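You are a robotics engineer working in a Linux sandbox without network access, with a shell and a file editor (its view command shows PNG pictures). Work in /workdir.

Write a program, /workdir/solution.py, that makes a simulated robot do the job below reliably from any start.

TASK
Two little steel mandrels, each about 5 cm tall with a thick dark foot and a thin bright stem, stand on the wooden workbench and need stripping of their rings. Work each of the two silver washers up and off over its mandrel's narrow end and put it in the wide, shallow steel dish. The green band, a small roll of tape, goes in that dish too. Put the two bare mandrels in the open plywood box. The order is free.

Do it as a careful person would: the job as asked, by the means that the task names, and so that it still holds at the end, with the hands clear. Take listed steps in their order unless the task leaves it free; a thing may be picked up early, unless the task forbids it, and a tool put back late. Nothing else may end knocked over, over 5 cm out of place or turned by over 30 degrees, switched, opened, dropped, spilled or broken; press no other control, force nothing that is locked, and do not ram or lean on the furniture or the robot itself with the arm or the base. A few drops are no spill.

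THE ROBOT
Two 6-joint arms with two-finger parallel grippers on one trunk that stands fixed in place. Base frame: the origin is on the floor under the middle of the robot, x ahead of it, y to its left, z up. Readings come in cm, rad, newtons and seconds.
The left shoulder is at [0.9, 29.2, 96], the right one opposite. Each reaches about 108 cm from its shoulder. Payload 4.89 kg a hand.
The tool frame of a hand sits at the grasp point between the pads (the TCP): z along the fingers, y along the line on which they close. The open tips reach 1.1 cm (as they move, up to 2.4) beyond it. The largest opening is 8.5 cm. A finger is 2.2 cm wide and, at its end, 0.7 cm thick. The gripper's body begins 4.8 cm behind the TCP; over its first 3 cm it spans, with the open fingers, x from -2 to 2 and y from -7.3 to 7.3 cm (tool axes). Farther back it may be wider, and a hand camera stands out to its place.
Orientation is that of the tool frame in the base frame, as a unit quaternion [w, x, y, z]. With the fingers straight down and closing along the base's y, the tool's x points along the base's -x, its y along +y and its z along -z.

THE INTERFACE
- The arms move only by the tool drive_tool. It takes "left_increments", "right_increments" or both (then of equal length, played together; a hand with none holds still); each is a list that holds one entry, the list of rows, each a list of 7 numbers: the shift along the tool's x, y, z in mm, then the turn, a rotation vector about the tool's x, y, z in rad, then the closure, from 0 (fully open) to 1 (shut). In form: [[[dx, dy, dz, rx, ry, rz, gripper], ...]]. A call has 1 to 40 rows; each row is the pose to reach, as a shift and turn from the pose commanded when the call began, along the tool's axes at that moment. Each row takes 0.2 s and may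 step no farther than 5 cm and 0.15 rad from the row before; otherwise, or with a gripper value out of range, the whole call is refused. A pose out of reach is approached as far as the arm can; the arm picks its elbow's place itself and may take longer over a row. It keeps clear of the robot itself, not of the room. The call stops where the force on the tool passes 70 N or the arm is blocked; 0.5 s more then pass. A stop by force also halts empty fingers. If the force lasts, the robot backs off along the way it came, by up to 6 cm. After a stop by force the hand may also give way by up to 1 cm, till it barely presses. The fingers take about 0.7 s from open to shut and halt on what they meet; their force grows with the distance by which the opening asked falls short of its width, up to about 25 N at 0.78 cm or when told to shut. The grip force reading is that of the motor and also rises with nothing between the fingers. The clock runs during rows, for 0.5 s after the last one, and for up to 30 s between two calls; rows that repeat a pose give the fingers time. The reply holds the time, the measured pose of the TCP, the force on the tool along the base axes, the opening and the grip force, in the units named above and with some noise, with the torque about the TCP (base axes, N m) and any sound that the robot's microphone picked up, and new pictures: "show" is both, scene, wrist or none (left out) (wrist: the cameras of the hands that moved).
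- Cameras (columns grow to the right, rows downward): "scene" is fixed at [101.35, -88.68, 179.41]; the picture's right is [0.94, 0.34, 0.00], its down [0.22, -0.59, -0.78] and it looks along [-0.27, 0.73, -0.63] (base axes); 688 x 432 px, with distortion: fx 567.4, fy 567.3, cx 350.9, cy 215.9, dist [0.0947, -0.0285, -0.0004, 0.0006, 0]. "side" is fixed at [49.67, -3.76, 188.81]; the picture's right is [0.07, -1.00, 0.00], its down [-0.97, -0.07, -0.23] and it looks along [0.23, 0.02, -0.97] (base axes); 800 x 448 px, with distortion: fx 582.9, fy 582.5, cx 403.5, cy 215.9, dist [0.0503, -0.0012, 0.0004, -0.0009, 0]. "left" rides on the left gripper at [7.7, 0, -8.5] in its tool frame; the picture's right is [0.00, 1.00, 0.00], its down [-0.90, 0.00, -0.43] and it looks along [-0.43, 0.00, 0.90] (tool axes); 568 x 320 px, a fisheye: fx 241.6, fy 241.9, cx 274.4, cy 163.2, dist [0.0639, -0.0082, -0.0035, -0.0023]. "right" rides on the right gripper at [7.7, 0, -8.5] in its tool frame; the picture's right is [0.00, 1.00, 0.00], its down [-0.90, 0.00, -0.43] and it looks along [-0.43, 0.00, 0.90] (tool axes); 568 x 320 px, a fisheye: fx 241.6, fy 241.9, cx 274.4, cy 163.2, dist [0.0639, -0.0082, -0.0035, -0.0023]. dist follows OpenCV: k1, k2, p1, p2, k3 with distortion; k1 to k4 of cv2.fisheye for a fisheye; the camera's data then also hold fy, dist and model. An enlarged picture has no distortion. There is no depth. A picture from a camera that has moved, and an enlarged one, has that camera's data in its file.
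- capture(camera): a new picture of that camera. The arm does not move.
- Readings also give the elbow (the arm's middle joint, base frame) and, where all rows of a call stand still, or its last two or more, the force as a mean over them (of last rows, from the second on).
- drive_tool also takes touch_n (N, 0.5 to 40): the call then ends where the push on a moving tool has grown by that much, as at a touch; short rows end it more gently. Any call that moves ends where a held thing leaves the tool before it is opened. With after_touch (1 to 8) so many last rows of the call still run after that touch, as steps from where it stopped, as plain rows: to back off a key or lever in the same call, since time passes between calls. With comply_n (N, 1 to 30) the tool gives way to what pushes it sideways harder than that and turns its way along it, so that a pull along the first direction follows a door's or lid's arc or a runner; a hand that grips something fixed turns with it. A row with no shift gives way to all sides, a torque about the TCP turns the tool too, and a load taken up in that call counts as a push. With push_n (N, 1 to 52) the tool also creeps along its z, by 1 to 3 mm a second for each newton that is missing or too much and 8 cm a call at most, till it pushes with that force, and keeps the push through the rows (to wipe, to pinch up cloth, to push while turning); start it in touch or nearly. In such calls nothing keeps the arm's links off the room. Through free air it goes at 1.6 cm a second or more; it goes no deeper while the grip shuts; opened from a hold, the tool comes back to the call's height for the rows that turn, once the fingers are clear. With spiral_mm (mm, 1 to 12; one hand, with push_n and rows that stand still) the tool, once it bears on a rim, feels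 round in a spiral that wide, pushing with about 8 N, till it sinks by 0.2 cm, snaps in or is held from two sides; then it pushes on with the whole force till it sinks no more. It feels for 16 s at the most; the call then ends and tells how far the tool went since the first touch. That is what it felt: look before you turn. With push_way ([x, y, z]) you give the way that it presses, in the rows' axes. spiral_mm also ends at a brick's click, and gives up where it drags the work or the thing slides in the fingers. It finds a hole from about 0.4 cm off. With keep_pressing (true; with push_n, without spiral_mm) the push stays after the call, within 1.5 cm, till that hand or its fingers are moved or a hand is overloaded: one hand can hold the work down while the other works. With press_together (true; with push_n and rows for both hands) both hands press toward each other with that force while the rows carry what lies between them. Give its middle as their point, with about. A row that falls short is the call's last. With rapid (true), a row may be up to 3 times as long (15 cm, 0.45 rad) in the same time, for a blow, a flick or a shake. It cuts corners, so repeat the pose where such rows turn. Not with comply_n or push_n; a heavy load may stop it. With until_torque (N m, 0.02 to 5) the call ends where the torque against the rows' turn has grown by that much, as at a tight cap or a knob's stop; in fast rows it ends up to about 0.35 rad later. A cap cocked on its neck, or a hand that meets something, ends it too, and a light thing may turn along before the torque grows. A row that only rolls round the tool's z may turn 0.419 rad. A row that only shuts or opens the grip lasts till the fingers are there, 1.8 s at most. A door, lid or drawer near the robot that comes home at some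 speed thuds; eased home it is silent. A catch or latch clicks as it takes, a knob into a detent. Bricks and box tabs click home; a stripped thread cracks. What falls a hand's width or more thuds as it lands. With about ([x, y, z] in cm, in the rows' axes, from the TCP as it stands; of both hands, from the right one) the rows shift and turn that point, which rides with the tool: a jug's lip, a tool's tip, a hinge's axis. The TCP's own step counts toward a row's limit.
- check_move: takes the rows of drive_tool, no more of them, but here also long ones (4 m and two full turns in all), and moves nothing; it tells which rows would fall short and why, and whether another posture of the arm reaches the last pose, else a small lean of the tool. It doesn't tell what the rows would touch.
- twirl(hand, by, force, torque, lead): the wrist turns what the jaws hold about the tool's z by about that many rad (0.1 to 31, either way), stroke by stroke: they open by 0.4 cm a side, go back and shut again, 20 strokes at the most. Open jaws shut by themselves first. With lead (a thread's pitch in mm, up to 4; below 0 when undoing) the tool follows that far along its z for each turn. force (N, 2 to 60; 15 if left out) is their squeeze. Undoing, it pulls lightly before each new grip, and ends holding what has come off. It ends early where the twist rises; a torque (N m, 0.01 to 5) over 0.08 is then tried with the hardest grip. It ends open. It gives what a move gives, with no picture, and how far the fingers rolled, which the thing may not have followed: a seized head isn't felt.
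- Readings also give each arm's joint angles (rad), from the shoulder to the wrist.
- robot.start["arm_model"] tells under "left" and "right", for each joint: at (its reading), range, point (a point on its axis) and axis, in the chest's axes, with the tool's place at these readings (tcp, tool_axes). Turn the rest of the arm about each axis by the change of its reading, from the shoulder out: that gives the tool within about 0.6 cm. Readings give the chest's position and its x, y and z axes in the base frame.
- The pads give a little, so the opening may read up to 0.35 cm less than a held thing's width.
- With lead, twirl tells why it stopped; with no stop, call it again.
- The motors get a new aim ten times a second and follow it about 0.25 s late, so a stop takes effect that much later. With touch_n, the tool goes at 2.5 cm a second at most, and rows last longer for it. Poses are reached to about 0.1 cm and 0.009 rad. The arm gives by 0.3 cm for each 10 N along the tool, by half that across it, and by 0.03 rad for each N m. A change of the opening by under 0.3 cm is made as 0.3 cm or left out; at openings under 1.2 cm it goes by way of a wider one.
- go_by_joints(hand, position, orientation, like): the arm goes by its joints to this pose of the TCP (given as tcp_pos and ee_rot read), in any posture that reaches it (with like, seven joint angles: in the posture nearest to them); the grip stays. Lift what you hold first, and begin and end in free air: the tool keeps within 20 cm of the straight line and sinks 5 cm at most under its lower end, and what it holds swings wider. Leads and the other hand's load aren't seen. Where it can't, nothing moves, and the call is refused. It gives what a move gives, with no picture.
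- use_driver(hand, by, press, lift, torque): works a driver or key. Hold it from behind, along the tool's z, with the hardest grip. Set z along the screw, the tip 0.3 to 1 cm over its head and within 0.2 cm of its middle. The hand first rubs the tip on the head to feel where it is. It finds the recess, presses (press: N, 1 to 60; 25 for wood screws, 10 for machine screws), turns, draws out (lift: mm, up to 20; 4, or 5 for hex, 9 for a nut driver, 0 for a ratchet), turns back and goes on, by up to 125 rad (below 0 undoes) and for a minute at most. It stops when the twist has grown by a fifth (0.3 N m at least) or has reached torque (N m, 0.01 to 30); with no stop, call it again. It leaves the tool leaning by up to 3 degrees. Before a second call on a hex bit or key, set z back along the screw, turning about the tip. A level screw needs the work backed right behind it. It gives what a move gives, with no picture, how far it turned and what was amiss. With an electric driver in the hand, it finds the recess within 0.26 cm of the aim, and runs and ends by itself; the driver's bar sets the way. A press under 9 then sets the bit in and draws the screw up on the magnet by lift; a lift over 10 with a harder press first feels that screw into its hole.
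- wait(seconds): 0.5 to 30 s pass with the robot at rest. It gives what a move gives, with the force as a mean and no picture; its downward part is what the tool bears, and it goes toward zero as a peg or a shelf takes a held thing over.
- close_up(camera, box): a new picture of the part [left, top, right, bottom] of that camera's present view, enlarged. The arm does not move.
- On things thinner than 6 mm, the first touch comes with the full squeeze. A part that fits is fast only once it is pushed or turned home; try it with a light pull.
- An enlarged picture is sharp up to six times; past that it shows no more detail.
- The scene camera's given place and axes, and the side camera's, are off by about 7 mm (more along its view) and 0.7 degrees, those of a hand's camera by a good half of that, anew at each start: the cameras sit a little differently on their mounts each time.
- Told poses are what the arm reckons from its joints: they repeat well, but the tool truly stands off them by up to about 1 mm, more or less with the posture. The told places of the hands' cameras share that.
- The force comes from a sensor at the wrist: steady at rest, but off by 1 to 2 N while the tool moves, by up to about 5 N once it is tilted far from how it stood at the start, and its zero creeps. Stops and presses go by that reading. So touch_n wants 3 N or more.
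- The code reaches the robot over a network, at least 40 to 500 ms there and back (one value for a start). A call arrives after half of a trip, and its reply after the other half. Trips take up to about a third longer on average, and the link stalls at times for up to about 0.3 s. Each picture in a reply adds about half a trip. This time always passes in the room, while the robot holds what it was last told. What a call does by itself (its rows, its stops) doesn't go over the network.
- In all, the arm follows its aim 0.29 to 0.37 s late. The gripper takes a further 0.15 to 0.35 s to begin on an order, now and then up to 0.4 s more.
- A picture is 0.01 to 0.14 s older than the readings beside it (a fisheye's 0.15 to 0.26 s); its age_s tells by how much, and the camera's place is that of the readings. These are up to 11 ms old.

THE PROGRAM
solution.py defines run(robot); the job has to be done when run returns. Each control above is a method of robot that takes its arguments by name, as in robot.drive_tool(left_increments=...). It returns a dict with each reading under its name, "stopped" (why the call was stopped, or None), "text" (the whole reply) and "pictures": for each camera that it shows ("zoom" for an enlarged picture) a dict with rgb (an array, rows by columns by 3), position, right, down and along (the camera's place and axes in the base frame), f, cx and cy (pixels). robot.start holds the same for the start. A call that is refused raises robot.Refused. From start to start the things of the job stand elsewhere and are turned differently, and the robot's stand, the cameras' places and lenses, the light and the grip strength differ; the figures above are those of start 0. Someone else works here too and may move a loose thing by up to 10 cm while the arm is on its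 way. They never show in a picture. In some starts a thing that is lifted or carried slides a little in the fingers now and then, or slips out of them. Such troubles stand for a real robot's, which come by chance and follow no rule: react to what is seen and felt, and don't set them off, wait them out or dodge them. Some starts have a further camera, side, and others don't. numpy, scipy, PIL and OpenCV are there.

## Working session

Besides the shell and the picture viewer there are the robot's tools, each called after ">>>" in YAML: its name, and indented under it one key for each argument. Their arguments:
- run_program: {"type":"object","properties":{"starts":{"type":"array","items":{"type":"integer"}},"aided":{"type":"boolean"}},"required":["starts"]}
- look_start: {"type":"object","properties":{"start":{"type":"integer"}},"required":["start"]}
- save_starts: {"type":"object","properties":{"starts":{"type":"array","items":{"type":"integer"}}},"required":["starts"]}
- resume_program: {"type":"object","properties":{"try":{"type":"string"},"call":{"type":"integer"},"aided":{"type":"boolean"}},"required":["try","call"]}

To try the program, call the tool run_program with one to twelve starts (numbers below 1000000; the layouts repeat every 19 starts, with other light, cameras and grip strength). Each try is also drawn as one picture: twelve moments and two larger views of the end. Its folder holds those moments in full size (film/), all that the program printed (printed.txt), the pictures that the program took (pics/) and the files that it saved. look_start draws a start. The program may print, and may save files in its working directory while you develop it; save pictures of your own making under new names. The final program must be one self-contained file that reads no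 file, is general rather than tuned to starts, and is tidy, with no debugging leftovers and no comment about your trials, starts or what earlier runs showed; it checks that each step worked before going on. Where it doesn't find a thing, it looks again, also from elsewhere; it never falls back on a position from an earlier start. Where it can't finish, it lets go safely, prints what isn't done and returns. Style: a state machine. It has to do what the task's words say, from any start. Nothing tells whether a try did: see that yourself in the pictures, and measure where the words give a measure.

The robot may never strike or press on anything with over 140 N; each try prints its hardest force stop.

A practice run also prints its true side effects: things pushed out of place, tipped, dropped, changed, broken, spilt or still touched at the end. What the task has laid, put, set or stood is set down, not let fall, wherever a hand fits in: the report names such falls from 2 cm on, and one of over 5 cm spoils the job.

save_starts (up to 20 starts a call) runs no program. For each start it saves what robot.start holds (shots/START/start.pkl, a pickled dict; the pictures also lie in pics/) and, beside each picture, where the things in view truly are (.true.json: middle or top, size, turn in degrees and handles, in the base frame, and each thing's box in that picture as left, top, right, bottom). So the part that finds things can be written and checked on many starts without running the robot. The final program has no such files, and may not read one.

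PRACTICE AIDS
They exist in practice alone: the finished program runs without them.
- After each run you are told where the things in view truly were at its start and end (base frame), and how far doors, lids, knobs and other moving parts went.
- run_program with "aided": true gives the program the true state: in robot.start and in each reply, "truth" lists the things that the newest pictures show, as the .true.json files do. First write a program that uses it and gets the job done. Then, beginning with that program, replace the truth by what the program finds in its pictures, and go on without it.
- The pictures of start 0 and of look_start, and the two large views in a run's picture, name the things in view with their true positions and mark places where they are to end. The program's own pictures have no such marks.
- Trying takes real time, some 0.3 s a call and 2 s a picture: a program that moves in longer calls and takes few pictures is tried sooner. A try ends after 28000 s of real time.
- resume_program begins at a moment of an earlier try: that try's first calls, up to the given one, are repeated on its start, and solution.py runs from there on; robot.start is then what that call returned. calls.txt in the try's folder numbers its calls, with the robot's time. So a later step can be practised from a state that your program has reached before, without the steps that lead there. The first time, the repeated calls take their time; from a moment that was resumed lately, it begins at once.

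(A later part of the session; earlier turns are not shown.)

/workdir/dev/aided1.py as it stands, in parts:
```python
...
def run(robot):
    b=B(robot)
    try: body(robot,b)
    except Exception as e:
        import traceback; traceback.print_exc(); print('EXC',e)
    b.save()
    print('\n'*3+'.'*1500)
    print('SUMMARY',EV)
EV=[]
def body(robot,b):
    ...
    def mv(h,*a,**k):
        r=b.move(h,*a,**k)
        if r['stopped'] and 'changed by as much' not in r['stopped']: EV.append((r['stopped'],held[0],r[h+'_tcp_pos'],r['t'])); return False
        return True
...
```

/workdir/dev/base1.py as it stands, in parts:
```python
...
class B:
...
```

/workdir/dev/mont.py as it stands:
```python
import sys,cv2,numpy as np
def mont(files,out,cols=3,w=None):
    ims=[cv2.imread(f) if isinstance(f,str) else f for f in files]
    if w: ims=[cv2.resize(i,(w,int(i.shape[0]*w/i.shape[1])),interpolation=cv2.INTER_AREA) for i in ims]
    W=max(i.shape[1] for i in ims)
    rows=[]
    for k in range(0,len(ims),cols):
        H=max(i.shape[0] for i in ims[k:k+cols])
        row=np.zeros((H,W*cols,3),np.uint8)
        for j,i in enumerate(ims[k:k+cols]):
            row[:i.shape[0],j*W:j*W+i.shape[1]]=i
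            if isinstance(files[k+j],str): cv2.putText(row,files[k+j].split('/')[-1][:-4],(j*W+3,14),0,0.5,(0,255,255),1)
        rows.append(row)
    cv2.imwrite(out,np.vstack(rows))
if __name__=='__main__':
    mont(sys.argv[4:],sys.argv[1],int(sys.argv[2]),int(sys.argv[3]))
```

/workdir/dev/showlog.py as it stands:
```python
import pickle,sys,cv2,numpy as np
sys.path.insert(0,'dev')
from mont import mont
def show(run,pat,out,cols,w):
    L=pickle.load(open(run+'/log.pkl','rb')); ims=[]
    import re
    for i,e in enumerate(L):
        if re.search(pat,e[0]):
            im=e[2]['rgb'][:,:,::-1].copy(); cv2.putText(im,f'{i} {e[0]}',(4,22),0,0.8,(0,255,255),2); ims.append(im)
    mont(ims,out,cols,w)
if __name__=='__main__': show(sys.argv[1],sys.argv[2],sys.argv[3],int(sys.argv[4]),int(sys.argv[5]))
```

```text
t [70.62 -3.22 97.75] err [-0.04  0.04  0.05] [-0.004 -0.006  0.002] w 5.20 6.16 F [1.3, 0.4, -1.1] 35.7  t 143.7 str 63.7 
move left [84.53 -6.65 97.75] err [-0.02  0.08  0.06] [-0.003 -0.001  0.003] w 5.20 6.16 F [1.2, 0.8, -0.8] 35.6  t 146.7 str 76.8 
move left [84.53 -6.65 92.85] err [0.01 0.03 0.1 ] [-0.003 -0.001  0.003] w 5.20 6.16 F [1.0, 0.4, -0.4] 35.9  t 149.0 str 75.6 
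move left [84.53 -6.65 90.45] err [0.01 0.03 1.23] [-0.001 -0.003  0.004] w 5.20 6.16 F [1.0, 0.5, 0.9] 36.0 stopped in row 10 (left hand): the force on the tool changed by as much as was asked; the commanded pose now l t 151.6 str 75.1 
move left [84.54 -6.62 91.78] err [0.   0.03 0.01] [0. 0. 0.] w 7.20 7.28 F [1.0, 0.2, 0.0] 0.0  t 153.7 str 75.3 
move left [84.54 -6.62 99.78] err [-0.03  0.    0.02] [0. 0. 0.] w 7.20 7.28 F [1.1, 0.4, -0.5] 0.1  t 156.4 str 77.3 
move left [ 72.   5. 112.] err [ 0.    0.06 -0.02] [ 0.    -0.002 -0.006] w 7.20 7.28 F [0.5, -0.4, 0.4] 0.2  t 159.4 str 76.1 



............................................................................................................................................................................................................................................................................................................................................................................................................................................................................................................................................................................................................................................................................................................................................................................................................................................................................................................................................................................................................................................................................................................................................................................................................................................................................................................................................................................................................................................................................................................................................................
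SUMMARY []

start 7: the program ran to its end; ended at 210 s after 149 calls; force stops 0; side effects: none; picture: runs/004_start7/film.png
truly, at the start (base frame, cm): washer middle [72.0, -3.0, 90.9], turned 180.0 degrees; steel parts dish middle [83.7, -4.2, 90.1], turned 2.0 degrees; washer middle [72.0, -19.0, 90.5], turned 180.0 degrees; insulating tape middle [71.2, -3.5, 88.9], turned 180.0 degrees; 18 mm dowel bit middle [71.9, -3.1, 90.5], turned 180.0 degrees; plywood box middle [101.1, 25.1, 91.1], turned -135.0 degrees; 16 mm dowel bit middle [72.0, -19.0, 90.2], turned 180.0 degrees
truly, at the end (base frame, cm): washer middle [81.1, -6.9, 89.5], turned 177.0 degrees; steel parts dish middle [83.7, -4.2, 90.1], turned 2.0 degrees; washer middle [80.0, -3.5, 89.5], turned -177.0 degrees; insulating tape middle [84.6, -4.6, 90.5], turned -177.0 degrees; 18 mm dowel bit middle [96.2, 27.1, 91.0], turned -157.0 degrees; plywood box middle [101.1, 25.1, 91.1], turned -135.0 degrees; 16 mm dowel bit middle [96.0, 23.6, 90.7], turned -140.0 degrees; oil brush middle [65.0, -43.0, 88.8], turned -84.0 degrees; wax tin lid middle [103.0, -5.0, 91.8], turned 180.0 degrees; tin of paste wax middle [103.0, -5.0, 90.0], turned 180.0 degrees; sanding block middle [86.0, -25.0, 89.5], turned -100.0 degrees; oil dish middle [84.0, -43.0, 90.3], turned 180.0 degrees
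truly, parts that move: vice jaw slides from 0 (shut) to 80 (open) mm: -0 at the start, -0 to -0 on the way, -0 at the end; vice screw bar turns from 0 (shut) to 200 (open) degrees: -0 at the start, -0 to -0 on the way, -0 at the end
.2 stopped in row 8 (left hand): the force on the tool changed by as much as was asked; the commanded pose now li t 201.1 str 73.5 
move left [84.02 -4.37 92.21] err [ 0.01  0.01 -0.02] [0. 0. 0.] w 7.20 7.28 F [1.1, 1.6, 1.3] 0.0  t 203.3 str 73.8 
move left [ 84.02  -4.37 100.21] err [ 0.    0.01 -0.01] [0. 0. 0.] w 7.20 7.28 F [1.1, 1.7, 1.3] 0.0  t 206.1 str 75.9 
   MOVED insulating tape [84.6 -4.6 90. ] [84.6 -4.6 90.5] tilt 2 held
move left [ 72.   5. 112.] err [ 0.04  0.01 -0.03] [0.    0.006 0.002] w 7.20 7.28 F [1.1, 1.0, 0.7] 0.0  t 209.2 str 76.1 



............................................................................................................................................................................................................................................................................................................................................................................................................................................................................................................................................................................................................................................................................................................................................................................................................................................................................................................................................................................................................................................................................................................................................................................................................................................................................................................................................................................................................................................................................................................................................................
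SUMMARY [('stopped in row 3 (left hand): the held thing left the tool; the commanded pose is now the measured one', '16 mm dowel bit', [71.35, -18.6, 98.52], 124.1), ('fell', '16 mm dowel bit', [72.0, -19.0, 90.2], 0), ('stopped in row 10 (left hand): the held thing left the tool; the commanded pose is now the measured one', '16 mm dowel bit', [71.34, -18.52, 96.1], 140.3), ('fell', '16 mm dowel bit', [72.0, -19.0, 90.2], 0)]

start 8: the program ran to its end; ended at 228 s after 120 calls; force stops 0; side effects: none; picture: runs/004_start8/film.png
truly, at the start (base frame, cm): washer middle [72.0, -8.0, 90.9], turned 180.0 degrees; steel parts dish middle [87.6, -11.5, 90.1], turned -175.0 degrees; washer middle [72.0, -24.0, 90.5], turned 180.0 degrees; insulating tape middle [71.2, -8.5, 88.9], turned 180.0 degrees; 18 mm dowel bit middle [71.9, -8.1, 90.5], turned 180.0 degrees; plywood box middle [101.8, 16.1, 91.1], turned 120.0 degrees; 16 mm dowel bit middle [72.0, -24.0, 90.2], turned 180.0 degrees
truly, at the end (base frame, cm): washer middle [84.7, -14.0, 89.5], turned 176.0 degrees; steel parts dish middle [87.6, -11.5, 90.1], turned -175.0 degrees; washer middle [83.9, -10.4, 89.5], turned -174.0 degrees; insulating tape middle [88.5, -12.0, 90.3], turned -177.0 degrees; 18 mm dowel bit middle [97.1, 18.6, 91.0], turned -158.0 degrees; plywood box middle [101.8, 16.1, 91.1], turned 120.0 degrees; 16 mm dowel bit middle [96.8, 14.9, 90.7], turned -151.0 degrees; oil brush middle [65.0, -48.0, 88.8], turned -84.0 degrees; wax tin lid middle [103.0, -10.0, 91.8], turned 180.0 degrees; tin of paste wax middle [103.0, -10.0, 90.0], turned 180.0 degrees; oil dish middle [84.0, -48.0, 90.3], turned 180.0 degrees; sanding block middle [86.0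, -30.0, 89.5], turned -100.0 degrees
truly, parts that move: vice jaw slides from 0 (shut) to 80 (open) mm: -0 at the start, -0 to -0 on the way, -0 at the end; vice screw bar turns from 0 (shut) to 200 (open) degrees: -0 at the start, -0 to -0 on the way, -0 at the end
  0.006 -0.001] w 5.20 6.2 F [-0.4, 0.4, -2.1] 37.6  t 205.7 str 62.4 
move left [ 87.67 -11.53  97.62] err [-0.03 -0.09 -0.04] [ 0.001 -0.001 -0.001] w 5.20 6.2 F [-0.7, 0.2, -1.4] 38.2  t 210.6 str 78.1 
move left [ 87.67 -11.53  92.72] err [-0.03 -0.01 -0.04] [ 0.001 -0.001 -0.001] w 5.20 6.2 F [-0.7, -0.2, -1.5] 37.6  t 214.5 str 77.2 
move left [ 87.67 -11.53  90.32] err [-0.06  0.    1.42] [ 0.003  0.    -0.   ] w 5.20 6.2 F [-0.5, -0.2, -1.1] 37.4 stopped in row 8 (left hand): the force on the tool changed by as much as was asked; the commanded pose now li t 217.2 str 76.8 
move left [ 87.61 -11.53  91.84] err [0.01 0.   0.04] [-0.002 -0.001 -0.   ] w 7.20 7.18 F [-0.6, -0.3, -1.1] 0.1  t 219.3 str 77.0 
move left [ 87.61 -11.53  99.84] err [ 0.02 -0.02  0.06] [-0.002 -0.001 -0.   ] w 7.20 7.22 F [-0.3, -0.2, -1.5] 0.0  t 222.4 str 78.7 
move left [ 72.   5. 112.] err [ 0.11 -0.05  0.1 ] [-0.002  0.004  0.   ] w 7.20 7.22 F [0.3, -0.1, 0.0] 0.0  t 227.3 str 76.1 



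............................................................................................................................................................................................................................................................................................................................................................................................................................................................................................................................................................................................................................................................................................................................................................................................................................................................................................................................................................................................................................................................................................................................................................................................................................................................................................................................................................................................................................................................................................................................................................
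SUMMARY []

start 9: the program ran to its end; ended at 210 s after 120 calls; force stops 0; side effects: none; picture: runs/004_start9/film.png
truly, at the start (base frame, cm): washer middle [72.0, -8.0, 90.9], turned 180.0 degrees; steel parts dish middle [87.7, -10.8, 90.1], turned -7.0 degrees; washer middle [72.0, -24.0, 90.5], turned 180.0 degrees; insulating tape middle [71.2, -8.5, 88.9], turned 180.0 degrees; 18 mm dowel bit middle [71.9, -8.1, 90.5], turned 180.0 degrees; plywood box middle [87.2, 19.9, 91.1], turned -41.0 degrees; 16 mm dowel bit middle [72.0, -24.0, 90.2], turned 180.0 degrees; oil brush middle [65.0, -48.0, 88.8], turned -84.0 degrees; vice screw bar middle [51.0, 47.0, 92.6], turned to -0.0 degrees (shut 0.0, open 200.0); vice jaw middle [58.5, 47.0, 95.0], slid to -0.0 (shut 0.0, open 8.0)
truly, at the end (base frame, cm): washer middle [84.9, -13.2, 89.5], turned 178.0 degrees; steel parts dish middle [87.7, -10.8, 90.1], turned -7.0 degrees; washer middle [84.2, -9.8, 89.5], turned -173.0 degrees; insulating tape middle [88.7, -11.1, 90.3], turned -177.0 degrees; 18 mm dowel bit middle [82.4, 22.2, 91.0], turned -157.0 degrees; plywood box middle [87.2, 19.9, 91.1], turned -41.0 degrees; 16 mm dowel bit middle [81.9, 18.7, 90.7], turned -150.0 degrees; oil brush middle [65.0, -48.0, 88.8], turned -84.0 degrees; wax tin lid middle [103.0, -10.0, 91.8], turned 180.0 degrees; tin of paste wax middle [103.0, -10.0, 90.0], turned 180.0 degrees; oil dish middle [84.0, -48.0, 90.3], turned 180.0 degrees; sanding block middle [86.0, -30.0, 89.5], turned -100.0 degrees
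truly, parts that move: vice screw bar turns from 0 (shut) to 200 (open) degrees: -0 at the start, -0 to -0 on the way, -0 at the end; vice jaw slides from 0 (shut) to 80 (open) mm: -0 at the start, -0 to -0 on the way, -0 at the end
err [ 0.08 -0.01  0.  ] [ 0.004 -0.001  0.001] w 5.20 6.19 F [0.3, 0.4, -1.7] 20.0  t 188.8 str 62.4 
move left [ 87.77 -10.83  97.62] err [ 0.01  0.   -0.09] [-0.001 -0.     0.   ] w 5.20 6.19 F [0.4, 0.5, -1.2] 19.8  t 193.3 str 77.8 
move left [ 87.77 -10.83  92.72] err [ 0.09  0.06 -0.03] [-0.001 -0.     0.   ] w 5.20 6.19 F [0.8, 0.5, -0.9] 19.9  t 196.9 str 76.9 
move left [ 87.77 -10.83  90.32] err [0.08 0.05 1.26] [-0.003 -0.004  0.002] w 5.20 6.19 F [0.5, 0.4, 0.6] 19.5 stopped in row 10 (left hand): the force on the tool changed by as much as was asked; the commanded pose now l t 199.7 str 76.5 
move left [ 87.85 -10.78  91.68] err [-0.01  0.    0.01] [0. 0. 0.] w 7.20 7.18 F [0.6, 0.6, -0.8] 0.0  t 201.8 str 76.7 
move left [ 87.85 -10.78  99.68] err [ 0.01  0.02 -0.02] [0. 0. 0.] w 7.20 7.18 F [0.5, 0.3, -1.2] 0.0  t 204.8 str 78.3 
move left [ 72.   5. 112.] err [ 0.05 -0.04  0.11] [ 0.002  0.    -0.002] w 7.20 7.18 F [0.2, -0.3, 0.2] 0.0  t 209.2 str 76.1 



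............................................................................................................................................................................................................................................................................................................................................................................................................................................................................................................................................................................................................................................................................................................................................................................................................................................................................................................................................................................................................................................................................................................................................................................................................................................................................................................................................................................................................................................................................................................................................................
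SUMMARY []

start 10: the program ran to its end; ended at 169 s after 120 calls; force stops 0; side effects: none; picture: runs/004_start10/film.png
truly, at the start (base frame, cm): washer middle [77.0, -3.0, 90.9], turned 180.0 degrees; steel parts dish middle [90.9, -7.5, 90.1], turned -103.0 degrees; washer middle [77.0, -19.0, 90.5], turned 180.0 degrees; insulating tape middle [76.2, -3.5, 88.9], turned 180.0 degrees; 18 mm dowel bit middle [76.9, -3.1, 90.5], turned 180.0 degrees; plywood box middle [95.5, 25.3, 91.1], turned 72.0 degrees; 16 mm dowel bit middle [77.0, -19.0, 90.2], turned 180.0 degrees; oil brush middle [70.0, -43.0, 88.8], turned -84.0 degrees
truly, at the end (base frame, cm): washer middle [88.1, -10.0, 89.5], turned 179.0 degrees; steel parts dish middle [90.9, -7.5, 90.1], turned -103.0 degrees; washer middle [87.3, -6.6, 89.5], turned -179.0 degrees; insulating tape middle [91.8, -7.8, 90.3], turned 178.0 degrees; 18 mm dowel bit middle [90.6, 27.2, 91.0], turned -159.0 degrees; plywood box middle [95.5, 25.3, 91.1], turned 72.0 degrees; 16 mm dowel bit middle [90.4, 23.7, 90.7], turned -150.0 degrees; oil brush middle [70.0, -43.0, 88.8], turned -84.0 degrees; sanding block middle [91.0, -25.0, 89.5], turned -100.0 degrees; wax tin lid middle [108.0, -5.0, 91.8], turned 180.0 degrees; tin of paste wax middle [108.0, -5.0, 90.0], turned 180.0 degrees; oil dish middle [89.0, -43.0, 90.3], turned 180.0 degrees
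truly, parts that move: vice screw bar turns from 0 (shut) to 200 (open) degrees: -0 at the start, -0 to -0 on the way, -0 at the end; vice jaw slides from 0 (shut) to 80 (open) mm: -0 at the start, -0 to -0 on the way, -0 at the end; left side bench drawer slides from 0 (shut) to 385 (open) mm: 0 at the start, 0 to 0 on the way, 0 at the end; right side bench drawer slides from 0 (shut) to 385 (open) mm: 0 at the start, 0 to 0 on the way, 0 at the end
1  -0.1  -0.07] [-0.    -0.001  0.008] w 5.20 6.16 F [0.6, -0.5, -0.2] 42.0  t 152.2 str 63.6 
move left [90.97 -7.53 97.62] err [ 0.14 -0.01 -0.15] [ 0.001 -0.002  0.001] w 5.20 6.13 F [0.6, -0.1, 0.5] 41.0  t 155.5 str 78.8 
move left [90.97 -7.53 92.72] err [ 0.15  0.03 -0.09] [ 0.001 -0.002  0.001] w 5.20 6.13 F [0.4, -0.6, 0.9] 40.6  t 158.0 str 77.9 
move left [90.97 -7.53 90.32] err [0.15 0.02 1.29] [ 0.001 -0.002  0.003] w 5.20 6.13 F [0.9, -0.4, 1.8] 40.3 stopped in row 9 (left hand): the force on the tool changed by as much as was asked; the commanded pose now li t 160.4 str 77.5 
move left [91.12 -7.51 91.71] err [-0.01  0.01  0.  ] [ 0.001 -0.    -0.002] w 7.20 7.21 F [0.9, -0.2, 0.7] 0.1  t 162.2 str 77.8 
move left [91.12 -7.51 99.71] err [ 0.06 -0.01  0.03] [ 0.001 -0.    -0.002] w 7.20 7.21 F [0.5, -0.3, 0.7] 0.1  t 165.1 str 79.4 
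move left [ 72.   5. 112.] err [ 0.   -0.12  0.11] [0.004 0.006 0.004] w 7.20 7.21 F [0.9, -0.9, 0.1] 0.1  t 168.4 str 76.1 



............................................................................................................................................................................................................................................................................................................................................................................................................................................................................................................................................................................................................................................................................................................................................................................................................................................................................................................................................................................................................................................................................................................................................................................................................................................................................................................................................................................................................................................................................................................................................................
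SUMMARY []
```

```bash
cd /workdir; grep -n "" runs/004_start7/printed.txt | cut -c1-230 | sed -n '44,76p' | sed 's/err \[[^]]*\] \[[^]]*\]//'; python3 dev/showlog.py runs/004_start7 '(lost 16|hover 16|lifted 16).*z$' view/a.png 6 300
python3 - <<'EOF'
import pickle,sys,cv2
sys.path.insert(0,'dev')
from mont import mont
ims=[]
for s in range(1,11):
    L=pickle.load(open(f'runs/004_start{s}/log.pkl','rb'))
    for e in L:
        if e[0]=='fing4': ims.append(e[2]['rgb'][:420,:,::-1].copy())
mont(ims,'view/b.png',5,380)
EOF
```

```text
44:move left [ 71.31 -18.52  93.1 ]  w 0.00 0.88 F [1.0, 1.1, 1.3] 38.9  t 120.1 str 72.3 
45:move left [ 71.31 -18.52  96.1 ]  w 0.00 0.88 F [1.2, 0.9, 0.2] 38.8  t 122.9 str 73.1 
46:move left [ 71.31 -18.52 100.6 ]  w 0.00 0.0 F [0.7, 1.3, 0.4] 31.1 stopped in row 3 (left hand): the held thing left the tool; the commanded pose is now the measured one t 124.1 str 7
47:   wait  0.0 F [1.1, 1.2, 0.2]
48:move left [ 71.35 -18.6  100.  ]  w 3.00 3.0 F [0.9, 1.2, 0.4] 0.1  t 128.1 str 74.4 
49:move left [ 71.31 -18.52  99.1 ]  w 3.00 3.0 F [1.0, 1.0, 0.7] 0.1  t 130.2 str 73.9 
50:move left [ 71.31 -18.52  95.6 ]  w 3.00 3.0 F [0.8, 1.5, 1.2] 0.0  t 132.6 str 72.9 
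51:move left [ 71.31 -18.52  93.1 ]  w 3.00 3.0 F [0.8, 0.9, 1.1] 0.0  t 135.2 str 72.3 
52:move left [ 71.31 -18.52  93.1 ]  w 0.00 0.88 F [1.0, 1.3, 1.4] 38.4  t 137.8 str 72.3 
53:move left [ 71.31 -18.52  96.1 ]  w 0.00 0.0 F [1.4, 0.9, 0.6] 31.9 stopped in row 10 (left hand): the held thing left the tool; the commanded pose is now the measured one t 140.3 str 
54:   wait  0.0 F [1.6, 1.0, 0.3]
55:move left [ 71.34 -18.52 100.  ]  w 3.00 3.0 F [0.9, 1.8, 0.6] 0.2  t 144.6 str 74.2 
56:move left [ 71.31 -18.52  99.1 ]  w 3.00 3.0 F [1.0, 1.6, 1.3] 0.0  t 146.7 str 73.9 
57:move left [ 71.31 -18.52  95.6 ]  w 3.00 3.0 F [0.8, 1.8, 1.3] 0.0  t 149.1 str 72.9 
58:move left [ 71.31 -18.52  93.1 ]  w 3.00 3.0 F [1.2, 1.4, 1.3] 0.1  t 151.7 str 72.3 
59:move left [ 71.31 -18.52  93.1 ]  w 0.00 0.88 F [1.0, 1.3, 0.8] 38.7  t 154.3 str 72.3 
60:move left [ 71.31 -18.52  96.1 ]  w 0.00 0.88 F [0.9, 1.7, 0.1] 38.7  t 157.1 str 73.1 
61:move left [ 71.31 -18.52 100.6 ]  w 0.00 0.88 F [1.1, 1.4, 0.3] 38.8  t 159.3 str 74.4 
62:move left [ 95.19  23.58 100.6 ]  w 0.00 0.88 F [1.1, 0.9, 1.1] 38.3  t 166.0 str 76.3 
63:move left [95.19 23.58 94.8 ]  w 0.00 0.88 F [1.4, 0.8, 1.1] 39.1  t 168.8 str 74.7 
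64:move left [95.19 23.58 92.4 ]  w 0.00 0.88 F [1.5, 0.9, 2.1] 38.8 stopped in row 9 (left hand): the force on the tool changed by as much as was asked; the commanded pose now li t 17
65:move left [95.18 23.6  93.72]  w 1.85 1.84 F [1.4, 0.6, 1.2] 0.0  t 173.6 str 74.4 
66:move left [ 95.18  23.6  101.72]  w 1.85 1.84 F [0.6, 1.2, 0.9] 0.0  t 176.4 str 76.6 
67:   MOVED 16 mm dowel bit [96.  23.5 90. ] [96.  23.6 90.7] tilt 0 held
68:move left [70.62 -3.22 96.25]  w 7.40 7.4 F [1.6, 1.6, 1.0] 0.1  t 180.6 str 63.3 
69:move left [70.62 -3.22 92.75]  w 7.40 7.4 F [1.2, 1.2, 1.4] 0.1  t 183.1 str 62.3 
70:move left [70.62 -3.22 90.25]  w 7.40 7.4 F [1.1, 1.2, 1.4] 0.1  t 185.7 str 61.7 
71:move left [70.62 -3.22 90.25]  w 5.20 6.16 F [1.3, 1.0, 2.1] 32.6  t 188.1 str 61.7 
72:move left [70.62 -3.22 93.25]  w 5.20 6.16 F [0.8, 1.5, 0.5] 33.3  t 190.9 str 62.4 
73:move left [70.62 -3.22 97.75]  w 5.20 6.16 F [1.2, 1.4, 0.5] 33.0  t 193.1 str 63.7 
74:move left [84.03 -4.34 97.75]  w 5.20 6.16 F [0.5, 1.2, 0.8] 32.8  t 196.1 str 75.2 
75:move left [84.03 -4.34 92.85]  w 5.20 6.16 F [0.9, 1.0, 1.3] 33.0  t 198.8 str 74.0 
76:move left [84.03 -4.34 90.45]  w 5.20 6.16 F [1.2, 1.5, 2.3] 33.2 stopped in row 8 (left hand): the force on the tool changed by as much as was asked; the commanded pose now li t 20
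```

View /workdir/view/b.png

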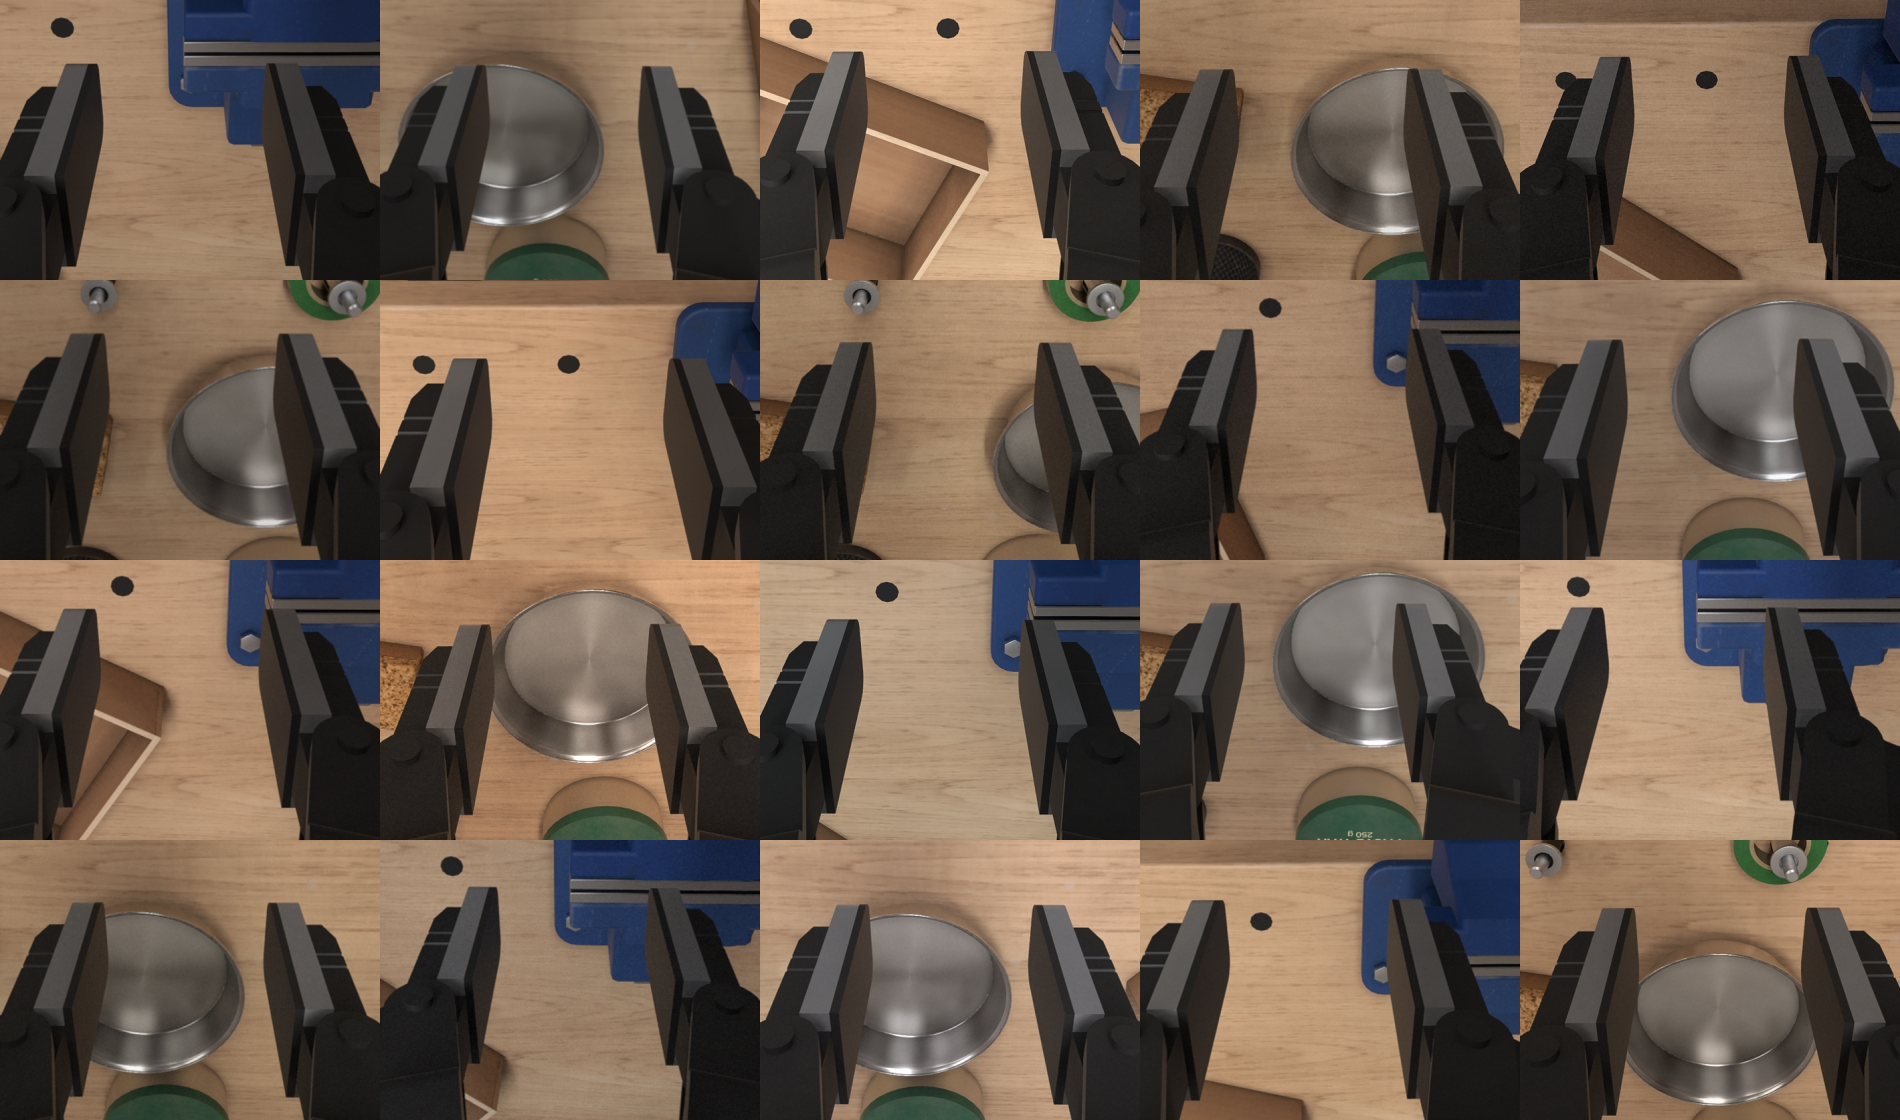

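```bash
cd /workdir; python3 - <<'EOF'
s=open('dev/aided1.py').read()
s=s.replace("""    b=B(robot)
    try: body(robot,b)
""","""    import sys
    b=B(robot); so=sys.stdout; sys.stdout=open('dbg.txt','w')
    try: body(robot,b)
""").replace("""    print('\\n'*3+'.'*1500)
""","""    sys.stdout.close(); sys.stdout=so
""").replace("EV.append((r['stopped'],","EV.append((r['stopped'][:60],")
open('dev/aided1.py','w').write(s)
EOF
cat dev/base1.py dev/aided1.py > solution.py
```

```text
(no output)
```

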